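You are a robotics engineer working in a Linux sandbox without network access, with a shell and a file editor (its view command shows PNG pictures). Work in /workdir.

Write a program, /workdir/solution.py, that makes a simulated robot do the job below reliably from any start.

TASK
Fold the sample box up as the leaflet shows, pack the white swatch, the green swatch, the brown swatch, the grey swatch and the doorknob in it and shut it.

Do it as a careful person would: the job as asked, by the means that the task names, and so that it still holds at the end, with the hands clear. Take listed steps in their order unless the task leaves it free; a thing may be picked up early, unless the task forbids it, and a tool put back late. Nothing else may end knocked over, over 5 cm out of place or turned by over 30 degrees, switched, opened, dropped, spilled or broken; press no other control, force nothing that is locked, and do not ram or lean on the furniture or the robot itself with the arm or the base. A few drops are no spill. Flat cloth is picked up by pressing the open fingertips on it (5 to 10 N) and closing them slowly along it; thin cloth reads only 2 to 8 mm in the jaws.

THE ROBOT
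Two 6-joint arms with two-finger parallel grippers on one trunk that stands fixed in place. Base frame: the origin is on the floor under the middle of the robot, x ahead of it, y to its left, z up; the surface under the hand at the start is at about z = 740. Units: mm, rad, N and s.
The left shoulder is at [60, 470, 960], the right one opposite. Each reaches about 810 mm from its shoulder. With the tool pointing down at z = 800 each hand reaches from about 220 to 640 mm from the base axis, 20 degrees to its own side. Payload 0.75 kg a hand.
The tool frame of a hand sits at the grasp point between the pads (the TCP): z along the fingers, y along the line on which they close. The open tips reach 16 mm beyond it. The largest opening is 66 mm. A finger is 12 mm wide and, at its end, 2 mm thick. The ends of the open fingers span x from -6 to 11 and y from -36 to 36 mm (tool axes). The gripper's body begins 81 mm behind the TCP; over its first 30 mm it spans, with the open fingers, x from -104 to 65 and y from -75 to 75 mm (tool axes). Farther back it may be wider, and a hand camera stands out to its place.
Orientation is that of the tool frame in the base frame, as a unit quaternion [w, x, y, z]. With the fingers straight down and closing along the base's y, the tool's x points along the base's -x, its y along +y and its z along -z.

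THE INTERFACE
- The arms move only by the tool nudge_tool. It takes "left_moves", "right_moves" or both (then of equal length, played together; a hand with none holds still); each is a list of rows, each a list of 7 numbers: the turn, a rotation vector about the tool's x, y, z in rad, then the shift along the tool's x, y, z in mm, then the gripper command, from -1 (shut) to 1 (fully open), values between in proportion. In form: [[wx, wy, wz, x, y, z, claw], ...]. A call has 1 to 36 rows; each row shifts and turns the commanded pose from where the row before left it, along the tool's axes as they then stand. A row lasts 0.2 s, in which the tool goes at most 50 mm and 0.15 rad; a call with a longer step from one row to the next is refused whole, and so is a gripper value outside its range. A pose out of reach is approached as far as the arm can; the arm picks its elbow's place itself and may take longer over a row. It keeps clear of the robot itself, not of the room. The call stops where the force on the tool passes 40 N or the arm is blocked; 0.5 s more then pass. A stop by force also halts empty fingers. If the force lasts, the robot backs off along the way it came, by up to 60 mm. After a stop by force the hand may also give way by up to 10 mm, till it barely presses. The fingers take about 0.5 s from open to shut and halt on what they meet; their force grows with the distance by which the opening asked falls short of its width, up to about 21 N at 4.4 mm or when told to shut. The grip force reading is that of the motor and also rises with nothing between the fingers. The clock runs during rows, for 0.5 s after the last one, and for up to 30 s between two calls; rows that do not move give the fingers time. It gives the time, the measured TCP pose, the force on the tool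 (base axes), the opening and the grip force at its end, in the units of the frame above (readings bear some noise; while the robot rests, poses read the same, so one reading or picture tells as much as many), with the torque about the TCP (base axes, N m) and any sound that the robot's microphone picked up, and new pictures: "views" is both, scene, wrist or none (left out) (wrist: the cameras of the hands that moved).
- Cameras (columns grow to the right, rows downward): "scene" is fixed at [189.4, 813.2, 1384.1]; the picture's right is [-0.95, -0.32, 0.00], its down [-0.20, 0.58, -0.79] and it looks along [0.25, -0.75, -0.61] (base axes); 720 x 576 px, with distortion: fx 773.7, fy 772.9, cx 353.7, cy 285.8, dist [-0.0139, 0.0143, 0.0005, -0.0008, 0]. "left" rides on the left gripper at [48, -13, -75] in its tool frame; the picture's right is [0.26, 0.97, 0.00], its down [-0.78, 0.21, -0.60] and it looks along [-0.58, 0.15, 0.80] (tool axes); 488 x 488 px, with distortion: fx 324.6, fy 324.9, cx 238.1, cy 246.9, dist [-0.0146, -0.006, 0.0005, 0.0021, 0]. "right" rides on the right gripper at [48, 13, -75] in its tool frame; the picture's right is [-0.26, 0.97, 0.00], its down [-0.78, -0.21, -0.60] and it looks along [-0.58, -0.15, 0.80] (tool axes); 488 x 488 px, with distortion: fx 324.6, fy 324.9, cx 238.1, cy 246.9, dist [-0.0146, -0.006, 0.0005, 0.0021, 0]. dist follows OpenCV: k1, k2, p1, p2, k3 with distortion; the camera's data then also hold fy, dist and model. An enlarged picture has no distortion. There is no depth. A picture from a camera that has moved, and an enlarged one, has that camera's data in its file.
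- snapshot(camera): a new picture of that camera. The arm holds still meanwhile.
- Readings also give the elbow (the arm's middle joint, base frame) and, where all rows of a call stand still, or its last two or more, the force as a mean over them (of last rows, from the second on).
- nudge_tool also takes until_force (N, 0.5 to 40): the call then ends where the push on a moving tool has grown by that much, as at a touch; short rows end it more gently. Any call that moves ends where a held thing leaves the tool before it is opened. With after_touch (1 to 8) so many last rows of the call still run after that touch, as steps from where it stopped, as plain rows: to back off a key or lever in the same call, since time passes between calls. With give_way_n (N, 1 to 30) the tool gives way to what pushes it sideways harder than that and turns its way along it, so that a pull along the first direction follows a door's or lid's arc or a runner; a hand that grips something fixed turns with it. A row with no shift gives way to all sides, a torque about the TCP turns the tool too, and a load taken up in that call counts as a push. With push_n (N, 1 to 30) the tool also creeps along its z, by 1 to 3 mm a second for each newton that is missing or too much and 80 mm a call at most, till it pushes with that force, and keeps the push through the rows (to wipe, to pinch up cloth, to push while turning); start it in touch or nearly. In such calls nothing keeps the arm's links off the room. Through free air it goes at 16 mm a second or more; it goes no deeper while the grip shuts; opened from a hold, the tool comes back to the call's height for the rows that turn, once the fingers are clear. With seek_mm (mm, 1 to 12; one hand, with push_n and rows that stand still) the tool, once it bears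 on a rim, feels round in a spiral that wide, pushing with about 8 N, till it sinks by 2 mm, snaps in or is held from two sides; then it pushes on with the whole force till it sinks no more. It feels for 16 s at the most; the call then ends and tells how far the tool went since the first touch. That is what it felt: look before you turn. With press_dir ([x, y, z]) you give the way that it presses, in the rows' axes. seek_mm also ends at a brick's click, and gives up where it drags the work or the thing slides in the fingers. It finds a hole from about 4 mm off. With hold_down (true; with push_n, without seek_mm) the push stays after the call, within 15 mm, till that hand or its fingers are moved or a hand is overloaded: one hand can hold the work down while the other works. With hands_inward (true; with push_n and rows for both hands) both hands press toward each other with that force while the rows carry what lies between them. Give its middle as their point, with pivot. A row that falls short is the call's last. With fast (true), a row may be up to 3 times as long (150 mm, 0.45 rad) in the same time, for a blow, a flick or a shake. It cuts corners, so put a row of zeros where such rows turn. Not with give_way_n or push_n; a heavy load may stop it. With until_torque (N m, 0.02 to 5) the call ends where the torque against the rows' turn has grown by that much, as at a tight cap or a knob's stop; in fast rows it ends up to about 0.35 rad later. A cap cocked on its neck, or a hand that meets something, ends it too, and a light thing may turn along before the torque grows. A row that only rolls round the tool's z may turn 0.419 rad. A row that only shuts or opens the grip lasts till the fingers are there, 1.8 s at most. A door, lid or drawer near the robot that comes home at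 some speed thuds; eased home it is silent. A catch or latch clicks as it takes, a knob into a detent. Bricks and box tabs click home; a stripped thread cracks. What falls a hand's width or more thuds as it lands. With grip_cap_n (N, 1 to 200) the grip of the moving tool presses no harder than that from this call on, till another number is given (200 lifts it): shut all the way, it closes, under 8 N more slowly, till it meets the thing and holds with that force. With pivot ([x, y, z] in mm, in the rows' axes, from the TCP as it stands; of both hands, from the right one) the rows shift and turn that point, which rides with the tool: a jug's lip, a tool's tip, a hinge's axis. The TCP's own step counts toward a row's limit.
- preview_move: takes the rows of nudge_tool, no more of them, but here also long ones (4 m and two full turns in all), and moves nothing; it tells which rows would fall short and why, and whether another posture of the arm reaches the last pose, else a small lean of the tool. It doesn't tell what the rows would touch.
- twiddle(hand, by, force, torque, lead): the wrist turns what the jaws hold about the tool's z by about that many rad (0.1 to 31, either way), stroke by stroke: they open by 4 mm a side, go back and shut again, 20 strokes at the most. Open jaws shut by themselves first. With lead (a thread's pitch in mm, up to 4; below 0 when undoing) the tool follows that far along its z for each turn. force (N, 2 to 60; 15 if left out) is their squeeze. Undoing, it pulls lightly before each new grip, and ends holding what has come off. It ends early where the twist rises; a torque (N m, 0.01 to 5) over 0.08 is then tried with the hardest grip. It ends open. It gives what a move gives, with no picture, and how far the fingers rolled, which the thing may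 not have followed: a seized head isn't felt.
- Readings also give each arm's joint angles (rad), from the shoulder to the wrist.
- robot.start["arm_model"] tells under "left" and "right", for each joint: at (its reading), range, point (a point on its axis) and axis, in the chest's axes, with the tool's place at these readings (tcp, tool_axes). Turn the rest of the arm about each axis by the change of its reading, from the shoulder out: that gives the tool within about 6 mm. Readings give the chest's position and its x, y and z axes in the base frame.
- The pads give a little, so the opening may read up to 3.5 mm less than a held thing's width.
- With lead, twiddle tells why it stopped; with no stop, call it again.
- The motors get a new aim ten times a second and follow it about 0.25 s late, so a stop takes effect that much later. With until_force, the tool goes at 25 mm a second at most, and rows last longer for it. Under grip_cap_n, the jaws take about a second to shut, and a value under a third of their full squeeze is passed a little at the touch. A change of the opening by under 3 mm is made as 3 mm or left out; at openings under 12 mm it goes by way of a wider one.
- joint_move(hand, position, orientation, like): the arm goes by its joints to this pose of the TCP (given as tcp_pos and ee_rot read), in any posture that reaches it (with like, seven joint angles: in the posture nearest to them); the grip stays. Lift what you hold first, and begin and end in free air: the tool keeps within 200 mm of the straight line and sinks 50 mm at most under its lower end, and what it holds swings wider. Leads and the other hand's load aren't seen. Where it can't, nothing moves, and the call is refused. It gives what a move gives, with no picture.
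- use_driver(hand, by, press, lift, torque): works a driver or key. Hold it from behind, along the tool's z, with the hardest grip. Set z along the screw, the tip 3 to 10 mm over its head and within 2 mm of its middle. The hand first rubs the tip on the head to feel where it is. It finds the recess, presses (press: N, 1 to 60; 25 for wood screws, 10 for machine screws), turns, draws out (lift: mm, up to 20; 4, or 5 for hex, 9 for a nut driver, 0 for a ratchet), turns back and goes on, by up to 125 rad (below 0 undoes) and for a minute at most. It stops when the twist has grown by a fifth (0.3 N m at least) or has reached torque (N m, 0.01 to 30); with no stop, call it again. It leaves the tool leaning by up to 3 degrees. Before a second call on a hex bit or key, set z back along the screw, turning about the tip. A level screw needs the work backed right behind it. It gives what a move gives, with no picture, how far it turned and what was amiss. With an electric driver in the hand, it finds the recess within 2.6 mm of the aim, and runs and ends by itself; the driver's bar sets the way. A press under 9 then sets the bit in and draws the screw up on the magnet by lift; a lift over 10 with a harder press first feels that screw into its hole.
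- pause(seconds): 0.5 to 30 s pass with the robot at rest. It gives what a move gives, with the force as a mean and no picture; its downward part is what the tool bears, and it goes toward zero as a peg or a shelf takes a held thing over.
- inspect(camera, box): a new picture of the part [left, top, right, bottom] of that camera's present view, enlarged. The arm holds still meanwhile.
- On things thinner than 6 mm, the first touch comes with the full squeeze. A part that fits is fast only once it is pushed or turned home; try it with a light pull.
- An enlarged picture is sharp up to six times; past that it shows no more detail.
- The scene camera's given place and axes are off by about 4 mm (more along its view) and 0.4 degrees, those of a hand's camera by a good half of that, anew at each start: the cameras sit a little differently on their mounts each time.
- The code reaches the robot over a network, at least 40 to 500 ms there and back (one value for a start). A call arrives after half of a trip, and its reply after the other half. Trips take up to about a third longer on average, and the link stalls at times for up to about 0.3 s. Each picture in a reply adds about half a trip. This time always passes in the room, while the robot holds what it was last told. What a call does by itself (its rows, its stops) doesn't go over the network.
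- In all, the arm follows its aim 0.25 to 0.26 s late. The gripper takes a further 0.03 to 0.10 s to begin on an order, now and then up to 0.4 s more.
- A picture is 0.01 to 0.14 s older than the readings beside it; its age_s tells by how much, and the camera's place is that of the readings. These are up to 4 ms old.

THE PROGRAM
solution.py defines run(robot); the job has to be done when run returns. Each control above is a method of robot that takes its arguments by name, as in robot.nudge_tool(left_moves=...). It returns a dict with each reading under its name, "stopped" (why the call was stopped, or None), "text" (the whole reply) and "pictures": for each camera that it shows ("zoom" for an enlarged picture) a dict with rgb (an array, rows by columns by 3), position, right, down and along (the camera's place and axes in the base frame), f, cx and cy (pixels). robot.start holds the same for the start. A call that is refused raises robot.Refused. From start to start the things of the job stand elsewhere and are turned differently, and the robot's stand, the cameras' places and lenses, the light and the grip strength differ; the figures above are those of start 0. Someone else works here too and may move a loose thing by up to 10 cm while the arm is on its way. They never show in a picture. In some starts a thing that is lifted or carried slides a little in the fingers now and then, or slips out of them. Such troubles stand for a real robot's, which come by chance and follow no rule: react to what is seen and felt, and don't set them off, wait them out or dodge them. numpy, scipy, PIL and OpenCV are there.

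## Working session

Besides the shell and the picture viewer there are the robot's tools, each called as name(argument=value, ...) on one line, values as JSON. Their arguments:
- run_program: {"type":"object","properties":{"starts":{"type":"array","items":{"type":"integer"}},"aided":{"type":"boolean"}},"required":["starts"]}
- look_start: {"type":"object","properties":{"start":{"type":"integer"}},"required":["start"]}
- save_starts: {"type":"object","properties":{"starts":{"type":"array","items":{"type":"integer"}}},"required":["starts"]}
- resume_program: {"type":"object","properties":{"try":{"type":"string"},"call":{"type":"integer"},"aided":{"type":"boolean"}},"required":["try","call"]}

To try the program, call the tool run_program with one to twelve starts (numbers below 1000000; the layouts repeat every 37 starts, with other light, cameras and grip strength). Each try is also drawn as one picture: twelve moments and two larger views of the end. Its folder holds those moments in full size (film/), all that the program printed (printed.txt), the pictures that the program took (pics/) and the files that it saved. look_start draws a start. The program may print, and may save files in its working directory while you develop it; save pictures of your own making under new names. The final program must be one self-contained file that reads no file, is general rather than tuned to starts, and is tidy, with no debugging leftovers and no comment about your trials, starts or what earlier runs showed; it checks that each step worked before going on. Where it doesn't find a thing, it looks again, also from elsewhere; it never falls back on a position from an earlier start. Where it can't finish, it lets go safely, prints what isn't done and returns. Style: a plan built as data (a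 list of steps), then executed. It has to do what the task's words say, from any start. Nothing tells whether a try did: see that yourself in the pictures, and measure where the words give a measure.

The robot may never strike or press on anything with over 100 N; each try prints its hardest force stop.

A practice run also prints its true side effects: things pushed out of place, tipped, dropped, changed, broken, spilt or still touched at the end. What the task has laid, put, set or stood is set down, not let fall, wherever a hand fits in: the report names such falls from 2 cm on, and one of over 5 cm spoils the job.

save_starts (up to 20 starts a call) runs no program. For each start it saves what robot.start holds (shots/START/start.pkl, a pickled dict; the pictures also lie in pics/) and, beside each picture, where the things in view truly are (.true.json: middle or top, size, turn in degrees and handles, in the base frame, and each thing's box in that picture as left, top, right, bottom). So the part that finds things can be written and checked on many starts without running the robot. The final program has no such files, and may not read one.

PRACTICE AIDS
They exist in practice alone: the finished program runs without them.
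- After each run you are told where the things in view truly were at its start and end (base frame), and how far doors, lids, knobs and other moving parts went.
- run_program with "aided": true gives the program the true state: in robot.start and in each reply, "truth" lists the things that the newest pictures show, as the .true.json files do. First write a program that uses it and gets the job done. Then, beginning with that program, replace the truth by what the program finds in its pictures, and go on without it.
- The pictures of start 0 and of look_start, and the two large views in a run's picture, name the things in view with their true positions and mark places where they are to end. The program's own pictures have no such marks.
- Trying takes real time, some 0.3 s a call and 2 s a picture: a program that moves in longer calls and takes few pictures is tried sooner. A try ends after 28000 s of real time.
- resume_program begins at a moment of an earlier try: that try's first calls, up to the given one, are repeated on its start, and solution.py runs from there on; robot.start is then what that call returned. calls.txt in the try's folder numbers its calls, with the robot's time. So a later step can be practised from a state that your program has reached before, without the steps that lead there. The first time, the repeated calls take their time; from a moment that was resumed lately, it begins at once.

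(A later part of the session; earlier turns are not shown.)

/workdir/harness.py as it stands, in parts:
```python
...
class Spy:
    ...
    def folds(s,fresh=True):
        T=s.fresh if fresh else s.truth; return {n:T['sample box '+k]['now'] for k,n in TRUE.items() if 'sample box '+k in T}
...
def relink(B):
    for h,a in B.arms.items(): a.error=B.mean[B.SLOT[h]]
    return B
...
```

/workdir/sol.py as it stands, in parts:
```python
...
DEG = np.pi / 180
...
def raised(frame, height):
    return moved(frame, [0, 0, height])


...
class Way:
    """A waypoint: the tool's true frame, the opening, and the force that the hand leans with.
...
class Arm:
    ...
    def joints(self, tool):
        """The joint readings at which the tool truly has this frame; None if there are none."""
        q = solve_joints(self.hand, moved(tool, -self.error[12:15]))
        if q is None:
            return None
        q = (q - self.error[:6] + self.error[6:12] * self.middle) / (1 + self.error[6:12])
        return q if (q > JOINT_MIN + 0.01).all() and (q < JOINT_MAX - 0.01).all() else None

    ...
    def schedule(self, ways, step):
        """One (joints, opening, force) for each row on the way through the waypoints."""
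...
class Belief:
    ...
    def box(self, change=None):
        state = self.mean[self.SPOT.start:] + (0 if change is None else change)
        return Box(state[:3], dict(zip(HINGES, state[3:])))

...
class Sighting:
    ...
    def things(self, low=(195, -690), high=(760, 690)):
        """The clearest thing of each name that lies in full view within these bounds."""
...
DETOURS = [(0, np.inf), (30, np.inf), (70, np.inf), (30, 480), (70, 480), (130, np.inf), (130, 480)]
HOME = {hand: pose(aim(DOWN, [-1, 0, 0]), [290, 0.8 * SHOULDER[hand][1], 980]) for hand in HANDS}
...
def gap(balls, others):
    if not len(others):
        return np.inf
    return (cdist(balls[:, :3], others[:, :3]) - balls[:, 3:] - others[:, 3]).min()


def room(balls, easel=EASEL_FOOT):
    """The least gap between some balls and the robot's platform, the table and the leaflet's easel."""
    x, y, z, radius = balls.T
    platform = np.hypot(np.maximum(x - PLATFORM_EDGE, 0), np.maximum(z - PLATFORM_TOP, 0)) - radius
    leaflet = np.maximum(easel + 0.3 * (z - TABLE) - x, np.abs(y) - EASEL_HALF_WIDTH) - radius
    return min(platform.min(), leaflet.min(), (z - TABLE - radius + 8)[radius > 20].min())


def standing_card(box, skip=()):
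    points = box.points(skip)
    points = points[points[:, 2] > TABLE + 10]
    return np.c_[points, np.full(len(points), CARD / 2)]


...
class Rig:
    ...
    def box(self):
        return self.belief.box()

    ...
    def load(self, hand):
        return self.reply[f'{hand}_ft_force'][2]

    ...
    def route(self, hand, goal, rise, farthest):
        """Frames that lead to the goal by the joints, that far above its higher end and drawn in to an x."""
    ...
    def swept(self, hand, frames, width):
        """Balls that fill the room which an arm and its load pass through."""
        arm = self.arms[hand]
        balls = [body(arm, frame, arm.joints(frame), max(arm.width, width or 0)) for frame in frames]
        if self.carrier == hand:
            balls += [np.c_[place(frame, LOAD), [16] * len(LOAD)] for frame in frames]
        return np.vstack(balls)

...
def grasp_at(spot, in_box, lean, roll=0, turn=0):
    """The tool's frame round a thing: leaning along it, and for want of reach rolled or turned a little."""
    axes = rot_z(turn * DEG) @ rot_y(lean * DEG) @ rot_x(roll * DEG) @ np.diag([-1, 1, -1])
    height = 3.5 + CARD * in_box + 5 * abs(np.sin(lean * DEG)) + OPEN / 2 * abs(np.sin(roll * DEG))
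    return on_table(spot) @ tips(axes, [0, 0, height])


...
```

```bash
cd /workdir; cat harness.py; cat lg.sh st.sh strokes.py; ls runs | tail -20
```

```text
"""dev hooks round sol.py: logging against truth, recording, resume"""
import sol,pickle,copy,time,os,glob,sys,traceback
from sol import *
np.set_printoptions(precision=1,suppress=True,linewidth=200)
TRUE={'right side':'near side','left side':'far side','right front ear':'near front ear','left front ear':'far front ear','right back ear':'near back ear','left back ear':'far back ear','front wall':'front','wall top':'top','inner wall':'inner','back wall':'back','lid':'lid','right lid wing':'near wing','left lid wing':'far wing','lid flap':'tuck'}
SH={'near side':'nS','far side':'fS','near front ear':'nFE','far front ear':'fFE','near back ear':'nBE','far back ear':'fBE','front':'F','top':'T','inner':'I','back':'B','lid':'L','near wing':'nW','far wing':'fW','tuck':'LF'}
class Spy:
    def __init__(s,robot): s.robot,s.start,s.Refused,s.truth,s.fresh,s.calls,s.clock=robot,robot.start,robot.Refused,{},{},0,robot.start['clock']; s.note(robot.start)
    def note(s,r):
        s.fresh={t['name']:t for t in r.get('truth',[])}; s.truth.update(s.fresh); s.last=r; s.clock=r.get('clock',s.clock)
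        if r.get('stopped'): log('   ! stop:',r['stopped'][:110])
        for l in r['text'].split('\n'):
            if l.startswith('heard'): log('   !',l[:90])
    def __getattr__(s,n):
        def call(**k):
            try: r=getattr(s.robot,n)(**k)
            except s.Refused as e: log('   ! refused',e); raise
            s.calls+=1; s.note(r); return r
        return call
    def spot(s):
        b=s.truth.get('sample box'); return None if b is None else np.array([*b['centre'][:2],(b['yaw']%360-180)*DEG])
    def folds(s,fresh=True):
        T=s.fresh if fresh else s.truth; return {n:T['sample box '+k]['now'] for k,n in TRUE.items() if 'sample box '+k in T}
    def brief(s,fresh=True):
        b=s.spot(); return '' if b is None else 'box(%.0f,%.0f,%.0f,t%s) '%(b[0],b[1],b[2]/DEG,s.truth['sample box']['tilt'])+' '.join('%s=%.0f'%(SH[n],a) for n,a in s.folds(fresh).items() if abs(a)>1.5)
    def thing(s,n):
        t=s.truth.get(n); return '' if t is None else '%s(%.0f,%.0f,%.0f y%s t%s)%s'%(n[:5],*t['centre'],t.get('yaw'),t.get('tilt'),'' if n in s.fresh else '?')
LOG=[]; SPY=[None]; REC=[]
def log(*a):
    LOG.append(' '.join(str(x) for x in a))
    with open('log.txt','a') as f: f.write(LOG[-1]+'\n')
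def lean_shot(sh):
    c=copy.copy(sh); c.rgb=cv2.imencode('.png',np.clip(sh.rgb+.5,0,255).astype('u1'))[1]; c.redness=cv2.imencode('.png',np.isnan(sh.redness).astype('u1'))[1]; return c
def fat_shot(c):
    sh=copy.copy(c); rgb,m=(c.rgb,c.redness) if c.rgb.ndim==3 else (cv2.imdecode(c.rgb,1),cv2.imdecode(c.redness,0)>0)
    sh.rgb=rgb.astype('f4'); soft=cv2.GaussianBlur(sh.rgb,(0,0),.8); sh.redness=(soft[...,0]-soft[...,1])/(soft.sum(-1)+20); sh.redness[m]=np.nan; return sh
def relink(B):
    for h,a in B.arms.items(): a.error=B.mean[B.SLOT[h]]
    return B
def record(kind,belief,shot,extra=None):
    os.makedirs('rec',exist_ok=True); spy=SPY[0]
    pickle.dump(dict(kind=kind,belief=belief,shot=lean_shot(shot),truth=dict(spy.truth),fresh=list(spy.fresh),extra=extra,call=spy.calls),open('rec/%03d.pkl'%len(REC),'wb')); REC.append(kind); return len(REC)-1
def where(depth=2):
    f=sys._getframe(depth); out=[]
    while f and len(out)<2:
        if f.f_code.co_filename.endswith('sol.py'): out.append('%s:%d'%(f.f_code.co_name,f.f_lineno))
        f=f.f_back
    return '<'.join(out)
see0,fit0,move0,wait0,choose0,things0,confirm0,init0,carry_out0,cc0=Belief.see,Belief.fit,Rig.move,Rig.wait,Rig.choose,Sighting.things,Sighting.confirm,Sighting.__init__,sol.carry_out,sol.choose_carry; FITS=[]
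def fit(s,*a): FITS.append(fit0(s,*a)); return FITS[-1]
def see(s,shot,guesses=(),search=None):
    spy=SPY[0]
    if spy is None: return see0(s,shot,guesses,search)
    k=record('see',s,shot,(guesses,search)); FITS.clear(); ok=see0(s,shot,guesses,search); f=max(FITS,key=lambda f:f.cover); b=s.box(); t=spy.spot()
    bad=' '.join('%s %.0f/%.0f~%.0f'%(SH[n],b.folds[n],a,s.spread(s.FOLD[n])) for n,a in spy.folds().items() if abs(a-b.folds[n])>2.5)
    if t is None: bad='belief(%s) '%(b.spot*[1,1,1/DEG]).round()+' '.join('%s=%.0f'%(SH[n],a) for n,a in b.folds.items() if abs(a)>2)
    log('    see#%d %s %s n%d w%d%s'%(k,shot.name[0],{True:'ok',False:'NO',None:'none'}[ok],f.matched,f.wrong,' GUESS' if f.guess.any() else ''),'' if t is None else (b.spot-t)*[1,1,1/DEG],bad); return ok
LASTB=['']; FINE=open('/workdir/fine.txt').read().split()
def status(s,hand):
    spy=SPY[0]; a=s.arms[hand]; F=inverse(s.box.frame); tip=place(F@a.tool(),[TIP_CENTRE,0,TIP]); err=tip-place(F@a.goal(),[TIP_CENTRE,0,TIP]); b=spy.brief(); show=b!=LASTB[0]; LASTB[0]=b
    return '%s c%d tip%s e%s w%.1f f%s %s %s'%(hand[0],spy.calls,tip.round(),err.round(),s.width(hand),np.round(s.reply[hand+'_ft_force']),b if show else '',spy.thing(CUR[0]) if CUR[0] in THINGS else '')
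def move(s,hand,*ways,**k):
    if SPY[0] is None: return move0(s,hand,*ways,**k)
    if sys._getframe(1).f_code.co_name in FINE and len(ways)>1:
        for w in ways: move0(s,hand,w,**{**k,'hold':0}); log('     .',status(s,hand),status(s,OTHER[hand]).split(' f[')[0])
        return
    try: move0(s,hand,*ways,**k)
    finally: log('  ',where(),status(s,hand))
def wait(s,t):
    wait0(s,t)
    if SPY[0]: b=SPY[0].brief(); log('   wait',t,'c%d'%SPY[0].calls,'w%.1f %.1f'%(s.width('left'),s.width('right')),b if b!=LASTB[0] else ''); LASTB[0]=b
def choose(s,*a,**k):
    c=choose0(s,*a,**k)
    if SPY[0] and 'choose_carry' not in where(): log('   choice',where(),c.hand[0],tuple(x if isinstance(x,str) else round(float(x)) for x in c.option),'c%.0f'%c.cost)
    return c
def choose_carry(job,name,goals,into):
    r=cc0(job,name,goals,into)
    if SPY[0]: log('   carry',name,r[0],tuple(int(x) for x in r[1]),(np.array(r[2])*[1,1,1/DEG]).round())
    return r
def init(s,belief,shot,in_box=False): init0(s,belief,shot,in_box); s.belief=belief
def told(t):
    tr=SPY[0].truth.get(t.name); d=t.spot[:2] if tr is None else t.spot[:2]-tr['centre'][:2]
    return '%s%s s%.2f d%s%s'%(t.name[:5],'(box)' if t.in_box else '',t.score,d.round(1),'' if tr is None or t.name==KNOB else ' y%.0f'%wrap(t.spot[2]/DEG-tr['yaw'],180))
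def things(s,*a):
    r=things0(s,*a)
    if SPY[0]: log('    things#%d %s'%(record('things',s.belief,s.shot,(s.in_box,a)),s.shot.name[0]),'; '.join(map(told,r.values())))
    return r
def confirm(s,name,spot):
    r=confirm0(s,name,spot)
    if SPY[0]: log('    confirm#%d %s'%(record('confirm',s.belief,s.shot,(s.in_box,name,spot)),s.shot.name[0]),told(r) if r else 'NOT '+name+' %s'%spot[:2].round()+SPY[0].thing(name))
    return r
CUR=['']; STOP=[99]; BASE=[0]; LIMIT=[99]; TROUBLES=[]
def carry_out(job,step):
    spy=SPY[0]; i=[x.title for x in PLAN].index(step.title); CUR[0]=step.arguments[0] if step.arguments else ''
    os.makedirs('state',exist_ok=True); r,rep=job.robot,job.reply; job.robot=None; job.reply={k:v for k,v in rep.items() if k!='pictures'}
    pickle.dump(dict(job=job,i=i,calls=spy.calls,truth=spy.truth),open('state/%02d_%.1f_%.1f.pkl'%(i,spy.clock,rep['left_tcp_pos'][0]),'wb')); job.robot,job.reply=r,rep
    if i>=STOP[0]: raise SystemExit
    log('== %d %s t%.0f c%d'%(i,step.title,spy.clock,spy.calls),spy.brief(False))
    return carry_out0(job,step)
def say(*a):
    e=sys.exc_info()[1]; msg=' '.join(map(str,a)); log('!!!',msg,'<'.join('%s:%d'%(f.name,f.lineno) for f in traceback.extract_tb(e.__traceback__)[::-1] if f.filename.endswith('sol.py')) if e else '', 'c%d'%SPY[0].calls); print(msg[:150])
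    TROUBLES.append(msg)
    if len(TROUBLES)>LIMIT[0]: raise SystemExit
Belief.see,Belief.fit,Rig.move,Rig.wait,Rig.choose,Sighting.things,Sighting.confirm,Sighting.__init__,sol.carry_out,sol.choose_carry,sol.print=see,fit,move,wait,choose,things,confirm,init,carry_out,choose_carry,say
def go(robot,stop=99,limit=99):
    """the whole plan, or from the step whose saved state matches robot.start"""
    spy=SPY[0]=Spy(robot); STOP[0]=stop; LIMIT[0]=limit; t0=time.time(); open('sol_used.py','w').write(open('/workdir/sol.py').read())
    try:
        if spy.clock<1: sol.run(spy)
        else:
            def miss(f): _,t,x=map(float,os.path.basename(f)[:-4].split('_')); return abs(t-spy.clock)/10+abs(x-robot.start['left_tcp_pos'][0])
            f=min(sorted(glob.glob('/workdir/runs/*/state/*.pkl')),key=miss); log('resuming',f,miss(f)); d=pickle.load(open(f,'rb'))
            job=d['job']; relink(job.belief); job.robot=spy; spy.calls=d['calls']; spy.truth={**d['truth'],**spy.truth}
            Job.__init__=lambda s,r:s.__dict__.update(job.__dict__); sol.PLAN=PLAN[d['i']:]; sol.run(spy)
    except SystemExit: pass
    except Exception: log(traceback.format_exc()); print(traceback.format_exc()[-200:])
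    log('== end t%.0f c%d real %.0f'%(spy.clock,spy.calls,time.time()-t0),spy.brief(False),*[spy.thing(n) for n in THINGS])
# lg.sh run_start step [maxlines]
awk -v s="$2" '/^== /{p=($2==s)} p' runs/$1*/log.txt | sed 's/\. / /g; s/\.\]/]/g; s/  */ /g; s/\[ /[/g' | head -${3:-400} | cut -c1-${4:-210}
# st.sh run step from_pattern maxlines : compact step log
bash lg.sh $1 $2 2000 400 | awk -v f="$3" '$0~f{p=1} p' | grep -v "choice\|press:978" | sed -E 's/<(roll_front|carry_out):[0-9]+//; s/ [nf]BE=[0-9]+//g; s/,t0\)/)/; s/the commanded pose is now the measured one//; s/stopped in //' | head -${4:-60} | cut -c1-170
import re,sys,glob
KEY={'first side':('nS','fS'),'near side':('nS',),'far side':('fS',),'top':('T','I'),'far wing':('fW',),'near wing':('nW',),'tuck':('LF',)}
for d in sorted(sum([glob.glob('runs/'+a+'*') for a in sys.argv[1:]],[])):
    st={}; keys=None; out=[]; L=open(d+'/log.txt').read().split('\n'); box=None; n=0
    def val(): return '+'.join('%d'%st.get(k,0) for k in keys if st.get(k,0) or len(keys)==1) or '0'
    for i,l in enumerate(L):
        m=re.search(r'box\(([^)]*)\)(.*)',l)
        if m:
            new={k:int(v) for k,v in re.findall(r'(\w+)=(-?\d+)',m.group(2))}; st=new if l.startswith('==') else {**{k:v for k,v in st.items() if not keys or k not in keys},**new}
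        if l.startswith('== '):
            keys=next((v for k,v in KEY.items() if k in l and 'lock' not in l),None); n=0
        if not keys: continue
        if 'choice choose_crease' in l and 'crease_flap' in l: out.append('\n   %s %s:'%(keys[0] if len(keys)==1 else '/'.join(keys),re.search(r'crease_flap:\d+ (.*) c',l).group(1).replace(' ','')))
        if re.match(r'\s+wait',l) and 'stroke' in L[i-1]:
            w1=re.search(r' w([\d.]+)',L[i-2] if 'stroke' in L[i-2] else L[i-1]).group(1); w2=re.search(r' w([\d.]+)',L[i-1]).group(1); e=re.search(r'e\[\s*(-?\d+)\.\s*(-?\d+)',L[i-1]); n+=1
            if n<7: out.append(' [w%.0f>%.0f e%s,%s %s'%(float(w1),float(w2),e.group(1),e.group(2),val()))
        if re.match(r'\s+leave:\d+<stroke',l) and n<7: out.append('>%s]'%val())
        if l.startswith('!!!'): out.append(' !!'+l.split(': ')[1][:22])
    print(d[5:],''.join(out))
075_start106
075_start114
075_start115
075_start121
076_start115
076_start121
076_start124
076_start125
076_start126
076_start127
076_start128
076_start129
076_start130
076_start131
076_start132
076_start133
077_start115
077_start127
077_start128
077_start133
```

```bash
cd /workdir; python3 strokes.py 076 | grep -v "^076\|^start" | awk '{print substr($0,1,150)}' | grep "T/I\|nS\|fS" | head -70; cat runs/077_start115/out.txt
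```

```text
   nS/fS r(-72,-24,-1): [w56>46 e2,-0 0>0] [w56>46 e2,-0 0>0] [w55>45 e3,-1 0>0] [w55>46 e2,0 0>0] [w57>44 e6,0 0>0] [w55>43 e3,0 0>0] !!the near side
   nS/fS r(60,18,1): [w56>44 e-6,-0 5>5] [w58>57 e-1,-1 24>8] [w58>53 e-1,-1 59>30] [w59>36 e17,0 83>45] [w59>22 e-1,1 125>68] [w60>27 e1,1 134>79]
   nS l(72,0,-1): [w56>54 e-1,-0 23>8] [w58>53 e1,0 56>29] [w60>16 e-0,-1 122>66] [w60>27 e-2,-0 134>78]
   T/I l(-15,0,1): [w57>24 e0,-2 110+10>60]
   nS/fS l(72,0,-1): [w58>56 e1,-0 23>8] [w58>54 e1,-1 57>29] [w60>17 e0,-1 123>68]
   nS l(72,0,-1): [w58>25 e-3,-1 134>78]
   fS l(-40,0,-1): [w60>44 e-9,1 0>0] [w57>56 e-1,1 24>8] [w60>51 e3,1 54>28] [w61>15 e-1,-1 123>68] [w60>28 e4,1 131>76]
   T/I l(-15,0,1): [w58>22 e0,-2 109+13>60+5]
   nS/fS r(60,12,1): [w55>41 e-6,-1 0>0] [w57>55 e-1,-1 24>8] [w58>50 e3,-1 56>28] [w57>14 e2,1 122>66] [w60>27 e5,0 132>77]
   nS l(72,0,-1): [w56>55 e-2,1 23>8] [w59>54 e0,1 57>29] [w60>17 e-3,0 119>64] [w60>25 e-4,0 132>77]
   T/I l(-15,0,1): [w56>22 e-0,0 108+11>58+4]
   nS/fS l(-60,0,-1): [w59>58 e-0,-0 24>8] [w57>52 e0,-0 56>29] [w59>19 e2,-1 119>66] [w60>28 e3,-1 131>76]
   nS l(72,0,-1): [w59>46 e6,0 0>0] [w58>57 e1,-0 24>8] [w58>53 e1,-0 57>30] [w60>16 e2,0 124>68] [w57>26 e-1,-0 134>79]
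   T/I l(-15,0,1): [w57>22 e0,-2 109+13>59+5]
   nS/fS r(-60,0,-1): [w55>53 e-2,1 22>7] [w57>53 e1,1 55>28] [w61>16 e1,2 124>67]
   nS l(72,0,-1): [w59>27 e-0,-0 135>79]
   fS l(-20,0,-1): [w59>56 e-3,1 23>8] [w58>53 e-1,1 57>29] [w18>18 e-0,-2 119>65] [w60>27 e2,-0 132>77]
   T/I l(-15,0,1): [w58>22 e0,-2 113+9>61]
   nS/fS r(-72,-12,1): [w56>54 e-0,1 22>7] [w60>54 e1,1 56>29] [w60>16 e6,-1 129>71]
   nS l(72,0,-1): [w57>26 e-2,1 135>80]
   fS l(-20,0,-1): [w58>56 e-2,0 24>8] [w59>54 e-1,-1 59>31] [w59>14 e-1,-2 124>69] [w56>25 e4,-0 133>77]
   T/I l(-15,0,1): [w58>24 e0,-1 107+15>58+8]
   nS/fS l(-20,0,-1): [w60>57 e-4,1 23>8] [w62>55 e-1,0 58>30] [w60>17 e-3,-0 122>67] [w58>27 e4,1 130>76]
   nS l(72,0,-1): [w55>54 e-1,-1 24>8] [w57>53 e1,-0 57>29] [w57>16 e-1,-1 121>66] [w60>26 e-1,-0 135>79]
   T/I l(-15,0,1): [w58>26 e-0,-1 106+14>58+5]
   nS/fS l(-60,-6,-1): [w56>43 e-8,3 0>0] [w60>56 e-5,3 23>8] [w58>50 e0,1 55>28] [w58>40 e12,1 76>41] [w55>19 e-2,-0 124>67] [w57>28 e3,1 130>75]
   nS l(72,0,-1): [w55>54 e-0,-1 23>8] [w59>54 e0,-1 57>29] [w60>17 e-0,-1 122>68] [w60>26 e-3,-0 134>78]
   T/I l(-15,0,1): [w58>25 e1,-2 103+17>56+10]
   nS/fS r(-72,-12,-1): [w58>56 e1,-0 24>8] [w58>53 e1,0 57>29] [w60>17 e-1,2 122>66]
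   nS l(72,0,-1): [w60>26 e-2,-2 135>79]
   fS l(-20,0,-1): [w62>46 e-10,2 3>3] [w58>56 e-2,1 27>10] [w58>52 e-2,1 59>30] [w61>18 e-1,-0 122>66] [w59>27 e5,1 129>74]
   T/I l(-15,0,1): [w58>25 e1,-2 107+13>58+4]
   nS/fS l(60,0,-1): [w57>56 e1,-0 24>8] [w56>52 e2,-0 55>28] [w58>16 e3,-0 123>67]
   nS l(72,0,-1): [w61>27 e-2,-0 134>78]
   fS l(-20,0,-1): [w60>58 e-3,1 24>8] [w62>54 e-1,1 58>30] [w60>17 e-2,-1 122>67] [w61>28 e3,-0 131>76]
   T/I l(-15,0,1): [w58>24 e-0,-2 109+12>59+4]
   nS/fS l(72,0,-1): [w56>55 e1,0 24>8] [w56>52 e-1,-0 56>29] [w58>15 e-1,-1 121>66]
   nS l(72,0,-1): [w59>26 e-3,-1 132>77]
   fS l(-20,0,-1): [w57>56 e0,0 24>8] [w60>51 e2,0 55>28] [w58>16 e1,-1 122>67] [w59>27 e5,-1 130>76]
   T/I l(-15,0,1): [w57>22 e0,-2 108+14>58+5]
near side left (60, 0, -1)
b-0.4 g10 i6 s14 sl4 r*-1.6(2.7 1.3) d10: w0-3.0 zi-0.0 zo-0.2 yi+1.1 | w1-3.4 yi-1.6 box-3 a12
b-1.6 g10 i6 s14 sl4 r*-1.6(2.9 1.0) d9: w0-8.7 zi+0.1 zo-0.4 yi+7.8 | w1-9.5 yi+2.1 box-5 a9
b-1.0 g10 i6 s14 sl4 r*-1.6(2.7 1.2) d10: w0-5.4 zi+0.3 zo-0.2 yi+3.8 | w1-6.3 yi-0.5 box-4 a10
(10, 6, 14, 4) the left arm cannot follow its path
(7, 3, 8, 1) the left arm cannot follow its path
b-1.6 g7 i3 s8 sl1 r*-1.9(1.7 2.1) d9: w0-7.4 zi-0.1 zo-0.5 yi+5.5 | w1-7.3 yi+3.3 box-1 a9
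```

```bash
cd /workdir; grep -h "choice choose_crease.*first_side" runs/076*/log.txt | cut -c1-120; grep -n "== 2[0-5]" runs/076_start124/log.txt | cut -c1-200; bash lg.sh 076_start124 23 30 200
```

```text
   choice choose_crease:1504<first_side:1527 r (-72, -30, -1) c24
   choice choose_crease:1504<first_side:1527 r (-60, -12, -1) c16
   choice choose_crease:1504<first_side:1527 r (60, 18, 1) c15
   choice choose_crease:1504<first_side:1527 l (72, 0, -1) c6
   choice choose_crease:1504<first_side:1527 l (-60, -12, -1) c22
   choice choose_crease:1504<first_side:1527 l (72, 12, -1) c16
   choice choose_crease:1504<first_side:1527 r (60, 12, 1) c12
   choice choose_crease:1504<first_side:1527 l (0, 0, 1) c8
   choice choose_crease:1504<first_side:1527 l (-60, 0, -1) c2
   choice choose_crease:1504<first_side:1527 r (-60, 0, -1) c5
   choice choose_crease:1504<first_side:1527 r (60, 0, 1) c8
   choice choose_crease:1504<first_side:1527 r (-72, -18, 1) c19
   choice choose_crease:1504<first_side:1527 l (0, 0, 1) c7
   choice choose_crease:1504<first_side:1527 l (-20, 0, -1) c1
   choice choose_crease:1504<first_side:1527 l (72, 0, -1) c23
   choice choose_crease:1504<first_side:1527 l (-60, -6, -1) c11
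   choice choose_crease:1504<first_side:1527 r (-72, -18, -1) c16
   choice choose_crease:1504<first_side:1527 r (60, 30, 1) c28
   choice choose_crease:1504<first_side:1527 l (72, 0, -1) c10
   choice choose_crease:1504<first_side:1527 r (60, 30, 1) c25
   choice choose_crease:1504<first_side:1527 l (72, 0, -1) c6
793:== 20 pack the white swatch t1543 c716 box(402,-7,1,t0) nS=89 fS=89 nFE=90 fFE=90 nBE=91 fBE=90 F=90 T=81 I=98 nW=96 fW=93 LF=69
810:== 21 pack the green swatch t1571 c731 box(402,-6,1,t0) nS=89 fS=89 nFE=90 fFE=90 nBE=91 fBE=90 F=90 T=81 I=98 B=35 nW=96 fW=93 LF=69
827:== 22 pack the brown swatch t1598 c746 box(402,-6,1,t0) nS=89 fS=89 nFE=90 fFE=90 nBE=91 fBE=90 F=90 T=81 I=98 B=35 nW=96 fW=93 LF=69
865:== 23 pack the grey swatch t1663 c776 box(402,-6,1,t0) nS=89 fS=89 nFE=90 fFE=90 nBE=91 fBE=90 F=90 T=81 I=98 B=35 nW=96 fW=93 LF=69
== 23 pack the grey swatch t1663 c776 box(402,-6,1,t0) nS=89 fS=89 nFE=90 fFE=90 nBE=91 fBE=90 F=90 T=81 I=98 B=35 nW=96 fW=93 LF=69
 carry grey swatch right (0, -10, 0, 0) [455 -50 91]
 steer:1108<travel:1114 r c777 tip[35 -436 127] e[-1 0 -1] w66.0 f[-7 0 1] box(402,-6,1,t0) nS=89 fS=89 nFE=90 fFE=90 nBE=91 F=90 T=81 I=98 LF=69 grey (466,-443,749 y0.0 t0)
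 confirm#141 r grey s0.15 d[-3.2 -3.5] y-1
 carry:2114<pack:2212 r c779 tip[47 -437 60] e[-0 1 1] w66.0 f[-2 0 3] box(402,-6,1,t0) nS=89 fS=89 nBE=91 F=90 T=81 I=98 fW=93 LF=69 grey (466,-443,749 y0.0 t0)
 confirm#142 r grey s0.16 d[-2.5 -3.8] y-1
 carry:2118<pack:2212 r c781 tip[59 -437 5] e[2 1 1] w66.0 f[-8 -0 3] box(402,-6,1,t0) nS=89 fS=89 nBE=91 fBE=90 F=90 T=81 I=98 LF=69 grey (466,-443,749 y0.0 t0)
 carry:2119<pack:2212 r c782 tip[59 -437 5] e[2 0 1] w49.0 f[0 1 4] grey (466,-443,749 y0.0 t0)
 carry:2126<pack:2212 r c783 tip[58 -437 39] e[1 1 -0] w49.0 f[-1 2 -6] box(402,-6,1,t0) nS=89 fS=89 nBE=91 F=90 T=81 I=98 fW=93 LF=69 grey (465,-443,783 y0.0 t0)
 steer:1108<make_room:1127 l c784 tip[-112 386 222] e[1 -0 -2] w66.0 f[6 -4 2] box(402,-6,1,t0) nBE=91 fBE=90 F=90 T=81 B=35 nW=96 fW=93 LF=69 grey (467,-444,785 y0.0 t0)
 steer:1108<travel:1114 r c785 tip[56 -45 76] e[4 -6 -1] w49.0 f[2 -1 3] box(291,239,6,t0) fS=89 fBE=90 F=90 T=81 I=98 B=29 L=-2 nW=96 fW=93 LF=71 grey (459,-53,821 y91.0 t0)
 carry:2130<pack:2212 r c786 tip[55 -41 17] e[3 -1 -2] w49.0 f[2 0 4] box(290,266,5,t0) fS=89 fBE=90 F=90 T=81 I=98 B=15 L=-4 nW=96 fW=93 LF=69 grey (457,-48,762 y91.0 t0)
 carry:2131<pack:2212 r c787 tip[51 -42 5] e[-1 -2 -2] w49.0 f[-1 -3 3] box(289,268,5,t0) fS=89 fBE=90 F=90 T=81 I=98 B=12 L=-4 nW=96 fW=93 LF=69 grey (454,-49,750 y91.0 t1)
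 carry:2136<pack:2212 r c788 tip[52 -40 5] e[0 -0 -1] w57.9 f[-10 -12 3] box(288,270,4,t0) nS=90 fS=89 fBE=89 F=90 T=81 I=98 B=12 L=-4 fW=93 LF=69 grey (454,-48,749 y91.0 t0)
 carry:2137<pack:2212 r c789 tip[50 -37 79] e[-2 3 1] w58.0 f[-0 -1 -4] box(288,270,4,t0) nS=90 fS=89 fBE=89 F=90 T=81 I=98 B=13 L=-4 fW=93 LF=69 grey (454,-48,749 y91.0 t0)
 steer:1108<travel:1114 r c790 tip[50 -55 134] e[-2 0 2] w66.0 f[12 12 -2] box(288,270,4,t0) nS=90 fS=89 fBE=89 F=90 T=81 I=98 L=-4 nW=96 fW=93 LF=69 grey (454,-48,749 y91.0 t0)
 confirm#143 r grey (box) s0.16 d[-0.7 -7.2] y-1
 see#144 r NO n0 w73 [114.4 -279.3 -3.5] T 77/81~11 I 90/98~12
 choice view:1167<check:1202 r (20, 0, 280) c1
 steer:1108<travel:1114 r c793 tip[-20 -43 209] e[-0 2 4] w66.0 f[6 8 -0] box(288,270,4,t0) nS=90 fS=89 fFE=90 F=90 T=81 I=98 L=-4 nW=96 fW=93 LF=69 grey (454,-48,749 y91.0 t0)
 see#145 r NO n0 w95 GUESS [114.4 -279.3 -3.5] T 77/81~11 I 90/98~13
 choice view:1167<check:1202 r (10, 60, 280) c1
 steer:1108<travel:1114 r c795 tip[-8 -38 204] e[-2 0 -4] w66.0 f[-13 -12 -3] box(288,270,4,t0) nS=90 fS=89 fBE=89 F=90 T=81 I=98 L=-4 nW=96 fW=93 LF=69 grey (454,-48,749 y91.0 t0)
 see#146 r NO n0 w79 GUESS [114.4 -279.3 -3.5] T 77/81~11 I 90/98~13
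 choice view:1167<check:1202 r (20, -60, 280) c1
 steer:1108<travel:1114 r c797 tip[-33 -32 208] e[-0 -0 1] w66.0 f[7 14 2] box(288,270,4,t0) nS=90 fS=89 F=90 T=81 I=98 B=13 L=-4 nW=96 fW=93 LF=69 grey (454,-48,749 y91.0 t0)
 see#147 r NO n3 w110 [114.4 -279.3 -3.5] T 77/81~12 I 90/98~13
!!! Trying to pack the grey swatch: the box is not where it was check:1206<pack:2213<carry_out:2303 c798
 steer:1108<travel:1114 r c799 tip[-119 -365 224] e[0 1 -1] w66.0 f[6 3 1] box(288,270,4,t0) nS=90 fS=89 nFE=90 fFE=90 nBE=90 fBE=89 F=90 T=81 I=98 grey (454,-48,749 y91.0 t0)
 see#148 s NO n21 w27 [114.4 -279.3 -3.5] nBE 94/90~13 T 77/81~13 I 90/98~14
```

```bash
cd /workdir; cat src/b_box.py; cat dry2.py; cat dryall.sh
```

```text
# ---------------------------------------------------------------------------- the box

CARD = 3.0
Panel = namedtuple('Panel', 'parent outward crease outline')


def blank_panels():
    """The blank's panels: what each hangs on, where its crease runs, and its outline when flat."""
    def both_sides(half):
        return np.vstack([half, np.array(half[::-1]) * [-1, 1]])

    tabs = [(42, 199.6), (44, 202.7), (74, 202.7), (76, 199.6)]
    panels = {
        'floor': Panel(None, None, 0, both_sides([(106.5, 91.5), (106.5, -91.5)])),
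        'front': Panel('floor', (0, 1), 91.5, both_sides([(107.5, 142.7), (107.5, 91.5)])),
        'top': Panel('front', (0, 1), 142.7, both_sides([(103.8, 149.5), (103.8, 142.7)])),
        'inner': Panel('top', (0, 1), 149.5, both_sides(tabs + [(100.8, 199.6), (103.5, 149.5)])),
        'back': Panel('floor', (0, -1), 91.5, both_sides([(107.5, -91.5), (107.5, -142.6)])),
        'lid': Panel('back', (0, -1), 142.6, both_sides([(102, -142.6), (102, -315.3)])),
        'tuck': Panel('lid', (0, -1), 315.3, both_sides([(96, -315.3), (85, -358)])),
    }
    side = np.array([(106.5, 88.2), (157.5, 88.2), (157.5, -88.2), (106.5, -88.2)])
    front_ear = np.array([(109.7, 88.2), (109.7, 149.3), (145.6, 149.3), (155.5, 129.5), (155.5, 88.2)])
    back_ear = np.array([(109.7, -88.2), (109.7, -147), (146, -147), (155.5, -127), (155.5, -88.2)])
    wing = np.array([(102, -147), (110, -149.5), (122.7, -158.3), (135.3, -176.2), (144.5, -195),
                     (144.5, -293), (102, -308)])
    for name, sign in (('near', -1), ('far', 1)):
        panels[f'{name} side'] = Panel('floor', (sign, 0), 106.5, side * [sign, 1])
        panels[f'{name} front ear'] = Panel(f'{name} side', (0, 1), 88.2, front_ear * [sign, 1])
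        panels[f'{name} back ear'] = Panel(f'{name} side', (0, -1), 88.2, back_ear * [sign, 1])
        panels[f'{name} wing'] = Panel('lid', (sign, 0), 102, wing * [sign, 1])
    return panels


def hinge_frame(panel):
    """x runs along the crease, y out along the flat flap, z off its inner face."""
    y = np.array([*panel.outward, 0.0])
    axes = np.column_stack([np.cross(y, [0, 0, 1]), y, [0, 0, 1]])
    return pose(axes, y * panel.crease + [0, 0, CARD / 2])


def inside(outline, point):
    return cv2.pointPolygonTest(outline.astype('f4'), tuple(map(float, point)), True)


def face_points(outline, spacing=14):
    """A grid of points that covers a panel."""
    axes = [np.linspace(lo + 1, hi - 1, int((hi - lo) / spacing) + 2)
            for lo, hi in zip(outline.min(0), outline.max(0))]
    return np.array([(*p, CARD / 2) for p in itertools.product(*axes) if inside(outline, p) > -2])


def edge_points(name, spacing=6):
    """Rows of (u, v, direction u, direction v, tolerance) along a panel's edges."""
    outline, rows = PANELS[name].outline, []
    for start, end in zip(outline, np.roll(outline, -1, 0)):
        length, along = norm(end - start), unit(end - start)
        count = int((length - 4) / spacing)
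        for k in range(count):
            point = start + along * (2 + (k + 0.5) * (length - 4) / count)
            creased = any(inside(p.outline, point) > -0.5 for n, p in PANELS.items() if n != name)
            rows.append([*point, *along, 1.2 if creased else 0.4])
    return np.array(rows)


def hangs_on(name, flap):
    return name is not None and (name == flap or hangs_on(PANELS[name].parent, flap))


PANELS = blank_panels()
HINGES = {name: hinge_frame(panel) for name, panel in PANELS.items() if panel.parent}
FACES = {name: face_points(panel.outline) for name, panel in PANELS.items()}
EDGES = {name: edge_points(name) for name in PANELS}
LINEAGE = np.array([[hangs_on(name, flap) for flap in HINGES] for name in PANELS])


@dataclass
class Box:
    """The box at a spot (x, y, yaw), with the angle of each fold."""
    spot: np.ndarray
    folds: dict

    @property
    def frame(self):
        return on_table(self.spot)

    def folded(self, folds):
        return Box(self.spot, {**self.folds, **folds})

    def crease(self, name):
        """The frame of a flap's crease, with y along the flap as it would lie unfolded."""
        return self.panel(PANELS[name].parent) @ HINGES[name]

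    def flap(self, name):
        """The frame of a flap's crease, with y along the flap as it stands."""
        return self.crease(name) @ pose(rot_x(self.folds.get(name, 0) * DEG))

    def panel(self, name):
        """The frame that takes a panel's points on the flat blank to where they are now."""
        return self.frame if name == 'floor' else self.flap(name) @ inverse(HINGES[name])

    def points(self, skip=()):
        return np.vstack([place(self.panel(n), face) for n, face in FACES.items() if n not in skip])

"""kinematic dry run of the whole plan with a perfect robot"""
import sys,time,traceback
from dbg import *
import sol
class Robot:
    class Refused(Exception): pass
    def __init__(s,st): s.start=st
class Dry(Job):
    def __init__(s,n,verbose):
        st,tr=start(n); super().__init__(Robot(st)); s.v=verbose; s.t=0; s.fake=2; s.worst={}
        b=tr['sample box']; s.belief.mean[Belief.SPOT]=*b['centre'][:2],(b['yaw']%360-180)*DEG; s.belief.gauged=True
        rs=np.random.RandomState(n)
        for a in s.arms.values():
            a.error[:6]=rs.randn(6)*Arm.SPREAD[:6]*.8; a.q=a.target=a.joints(HOME[a.hand])
        s.true={k:Thing(k,np.r_[tr[k]['centre'][:2],tr[k]['yaw']*DEG] if k in tr else np.array([330,-400,0.]),1,False) for k in THINGS}
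        y=b['centre'][1]; s.bare=(TABLE_SPOTS[:,1]<y+600)&(TABLE_SPOTS[:,1]>y-705)&(TABLE_SPOTS[:,0]>b['centre'][0]-200)
    def width(s,h):
        w=s.arms[h].width
        if sys._getframe(1).f_code.co_name=='stroke': return (w+4 if w<35 else w+12) if 0<w<58 else max(w,s.fake)
        return w if w>0 else s.fake
    def wait(s,t): s.t+=t
    def move(s,hand,*ways,step=30,hold=1,free=False,grip=200):
        a=s.arms[hand]; plan=a.schedule([as_way(w) for w in ways],step); s.t+=.2*(len(plan)+hold)+.8; ob=s.body(OTHER[hand])
        for q,w,f in plan[::2]+plan[-1:]:
            B=body(a,a.tool(q),q,max(w,0))
            for k,g in (('room',room(B,700)),('arm',gap(B,ob)),('thing',gap(B,s.others(s.cur)))): s.worst[k]=min(s.worst.get(k,99),g)
        a.q=a.target=plan[-1][0]; a.width,a.force=plan[-1][1:]
    def shot(s,n): return None
    def look(s,h): return True
    def find_box(s): [s.park(h) for h in HANDS]
    def locate(s,*n): s.things.update({k:s.true[k] for k in n if k not in s.things})
    def notice(s,sh): pass
    def confirm(s,hand,name,spot,in_box): s.true[name]=s.things[name]=Thing(name,np.array(spot),1,in_box)
    def choose(s,*a,**k):
        c=super().choose(*a,**k)
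        if s.v and s.cur is None: s.notes.append('%s%s c%.0f'%(c.hand[0],tuple(x if isinstance(x,str) else round(float(x)) for x in c.option),c.cost))
        return c
cc=sol.choose_carry
def choose_carry(job,name,goals,into):
    r=cc(job,name,goals,into); job.notes.append('%s %s -> %s'%(r[0][0],tuple(int(x) for x in r[1]),(np.array(r[2])*[1,1,1/DEG]).round())); return r
sol.choose_carry=choose_carry
def dry(n,verbose,upto=99):
    j=Dry(n,verbose); t0=time.time()
    for st in PLAN[1:upto]:
        j.worst={}; j.notes=[]; j.cur=None; j.fake=8; t=j.t; c0=time.time()
        try:
            if st.done and st.done(j,*st.arguments): continue
            if st.action is lock_front: j.clicks=2
            if st.station: bring_box(j,st.station)
            if st.action in (make_way,pack): j.cur=st.arguments[0]; j.fake=30 if j.cur==KNOB else 49
            st.action(j,*st.arguments)
        except Trouble as e:
            print(n,'FAIL',st.title,e,[f.name for f in traceback.extract_tb(e.__traceback__)][1:],j.notes); 
            if st.action not in (make_way,pack): return
        w=j.worst; bad=w and (w['room']<-9 or w['arm']<5 or w['thing']<0)
        if (verbose and j.t>t) or bad: print(n,st.title[:28],'%.0fs cpu%.1f'%(j.t-t,time.time()-c0),{k:round(v) for k,v in w.items() if v<20},'; '.join(j.notes))
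    print(n,'total %.0f s, cpu %.0f'%(j.t,time.time()-t0))
if __name__=='__main__':
    v=sys.argv[1]=='v'
    for n in sys.argv[3:]: dry(int(n),v,int(sys.argv[2]))
export OMP_NUM_THREADS=1 OPENBLAS_NUM_THREADS=1
python3 dry2.py ${1:-q} ${2:-99} $(seq 0 18) > /tmp/dryA.txt 2>&1 &
python3 dry2.py ${1:-q} ${2:-99} $(seq 19 36) > /tmp/dryB.txt 2>&1; wait; cat /tmp/dryA.txt /tmp/dryB.txt
```

```bash
cd /workdir; cat > c8.py <<'E'
import pickle,glob,sys
from harness import *
import sol
f=glob.glob('runs/076_start124/state/23_*')[0]; d=pickle.load(open(f,'rb')); job=d['job']; relink(job.belief)
print({k:round(v) for k,v in job.box.folds.items()}, job.box.spot)
hand='right'; a=job.arms[hand]; th=job.things['grey swatch']
tool=grasp_at(th.spot,False,-10); a.q=a.target=a.joints(raised(tool,35)); a.width=0; job.carrier=hand
l=job.arms['left']; l.q=l.target=l.joints(HOME['left'])
goal=raised(grasp_at(np.array([455,-50,91*DEG]),True,-10),68)
card=standing_card(job.box)
for det in DETOURS:
    fr=job.route(hand,goal,*det)
    if not fr: print(det,None); continue
    b=job.swept(hand,fr,None)
    plan=a.schedule([Way(x) for x in fr],40); fine=[a.tool(q) for q,_,_ in plan]
    print(det,len(fr),'room %.0f card %.0f'%(room(b),gap(b,card)),'fine',len(fine),'%.0f'%gap(job.swept(hand,fine,None),card),[tuple(x[:3,3].round().astype(int).tolist()) for x in fr])
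print(gap(job.swept(hand,[a.goal(),goal],None),card), card[:,2].max())
E
python3 c8.py
```

```text
{'front': 90, 'top': 77, 'inner': 90, 'back': 13, 'lid': -2, 'tuck': 69, 'near side': 89, 'near front ear': 90, 'near back ear': 94, 'near wing': 97, 'far side': 88, 'far front ear': 89, 'far back ear': 91, 'far wing': 91} [402.4  -9.3   0. ]
(0, inf) 7 room 69 card -15 fine 17 -15 [(491, -397, 800), (509, -343, 805), (518, -285, 810), (517, -225, 815), (506, -164, 820), (486, -105, 826), (455, -49, 831)]
(30, inf) 9 room 82 card 16 fine 19 9 [(465, -445, 861), (490, -396, 864), (508, -342, 866), (517, -284, 867), (516, -225, 867), (505, -164, 866), (485, -105, 864), (455, -49, 861), (455, -49, 831)]
(70, inf) 9 room 82 card 22 fine 21 22 [(465, -445, 901), (490, -396, 906), (508, -342, 909), (517, -284, 910), (516, -224, 910), (506, -164, 908), (485, -105, 905), (455, -49, 901), (455, -49, 831)]
(30, 480) 9 room 82 card 16 fine 19 9 [(465, -445, 861), (490, -396, 864), (508, -342, 866), (517, -284, 867), (516, -225, 867), (505, -164, 866), (485, -105, 864), (455, -49, 861), (455, -49, 831)]
(70, 480) 9 room 82 card 22 fine 21 22 [(465, -445, 901), (490, -396, 906), (508, -342, 909), (517, -284, 910), (516, -224, 910), (506, -164, 908), (485, -105, 905), (455, -49, 901), (455, -49, 831)]
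(130, inf) 9 room 82 card 22 fine 25 22 [(465, -445, 961), (491, -395, 968), (510, -341, 973), (519, -282, 975), (518, -222, 974), (507, -162, 972), (486, -104, 968), (455, -49, 961), (455, -49, 831)]
(130, 480) 9 room 82 card 22 fine 25 22 [(465, -445, 961), (491, -395, 968), (510, -341, 973), (519, -282, 975), (518, -222, 974), (507, -162, 972), (486, -104, 968), (455, -49, 961), (455, -49, 831)]
21.89631934280078 827.7218141912938
```

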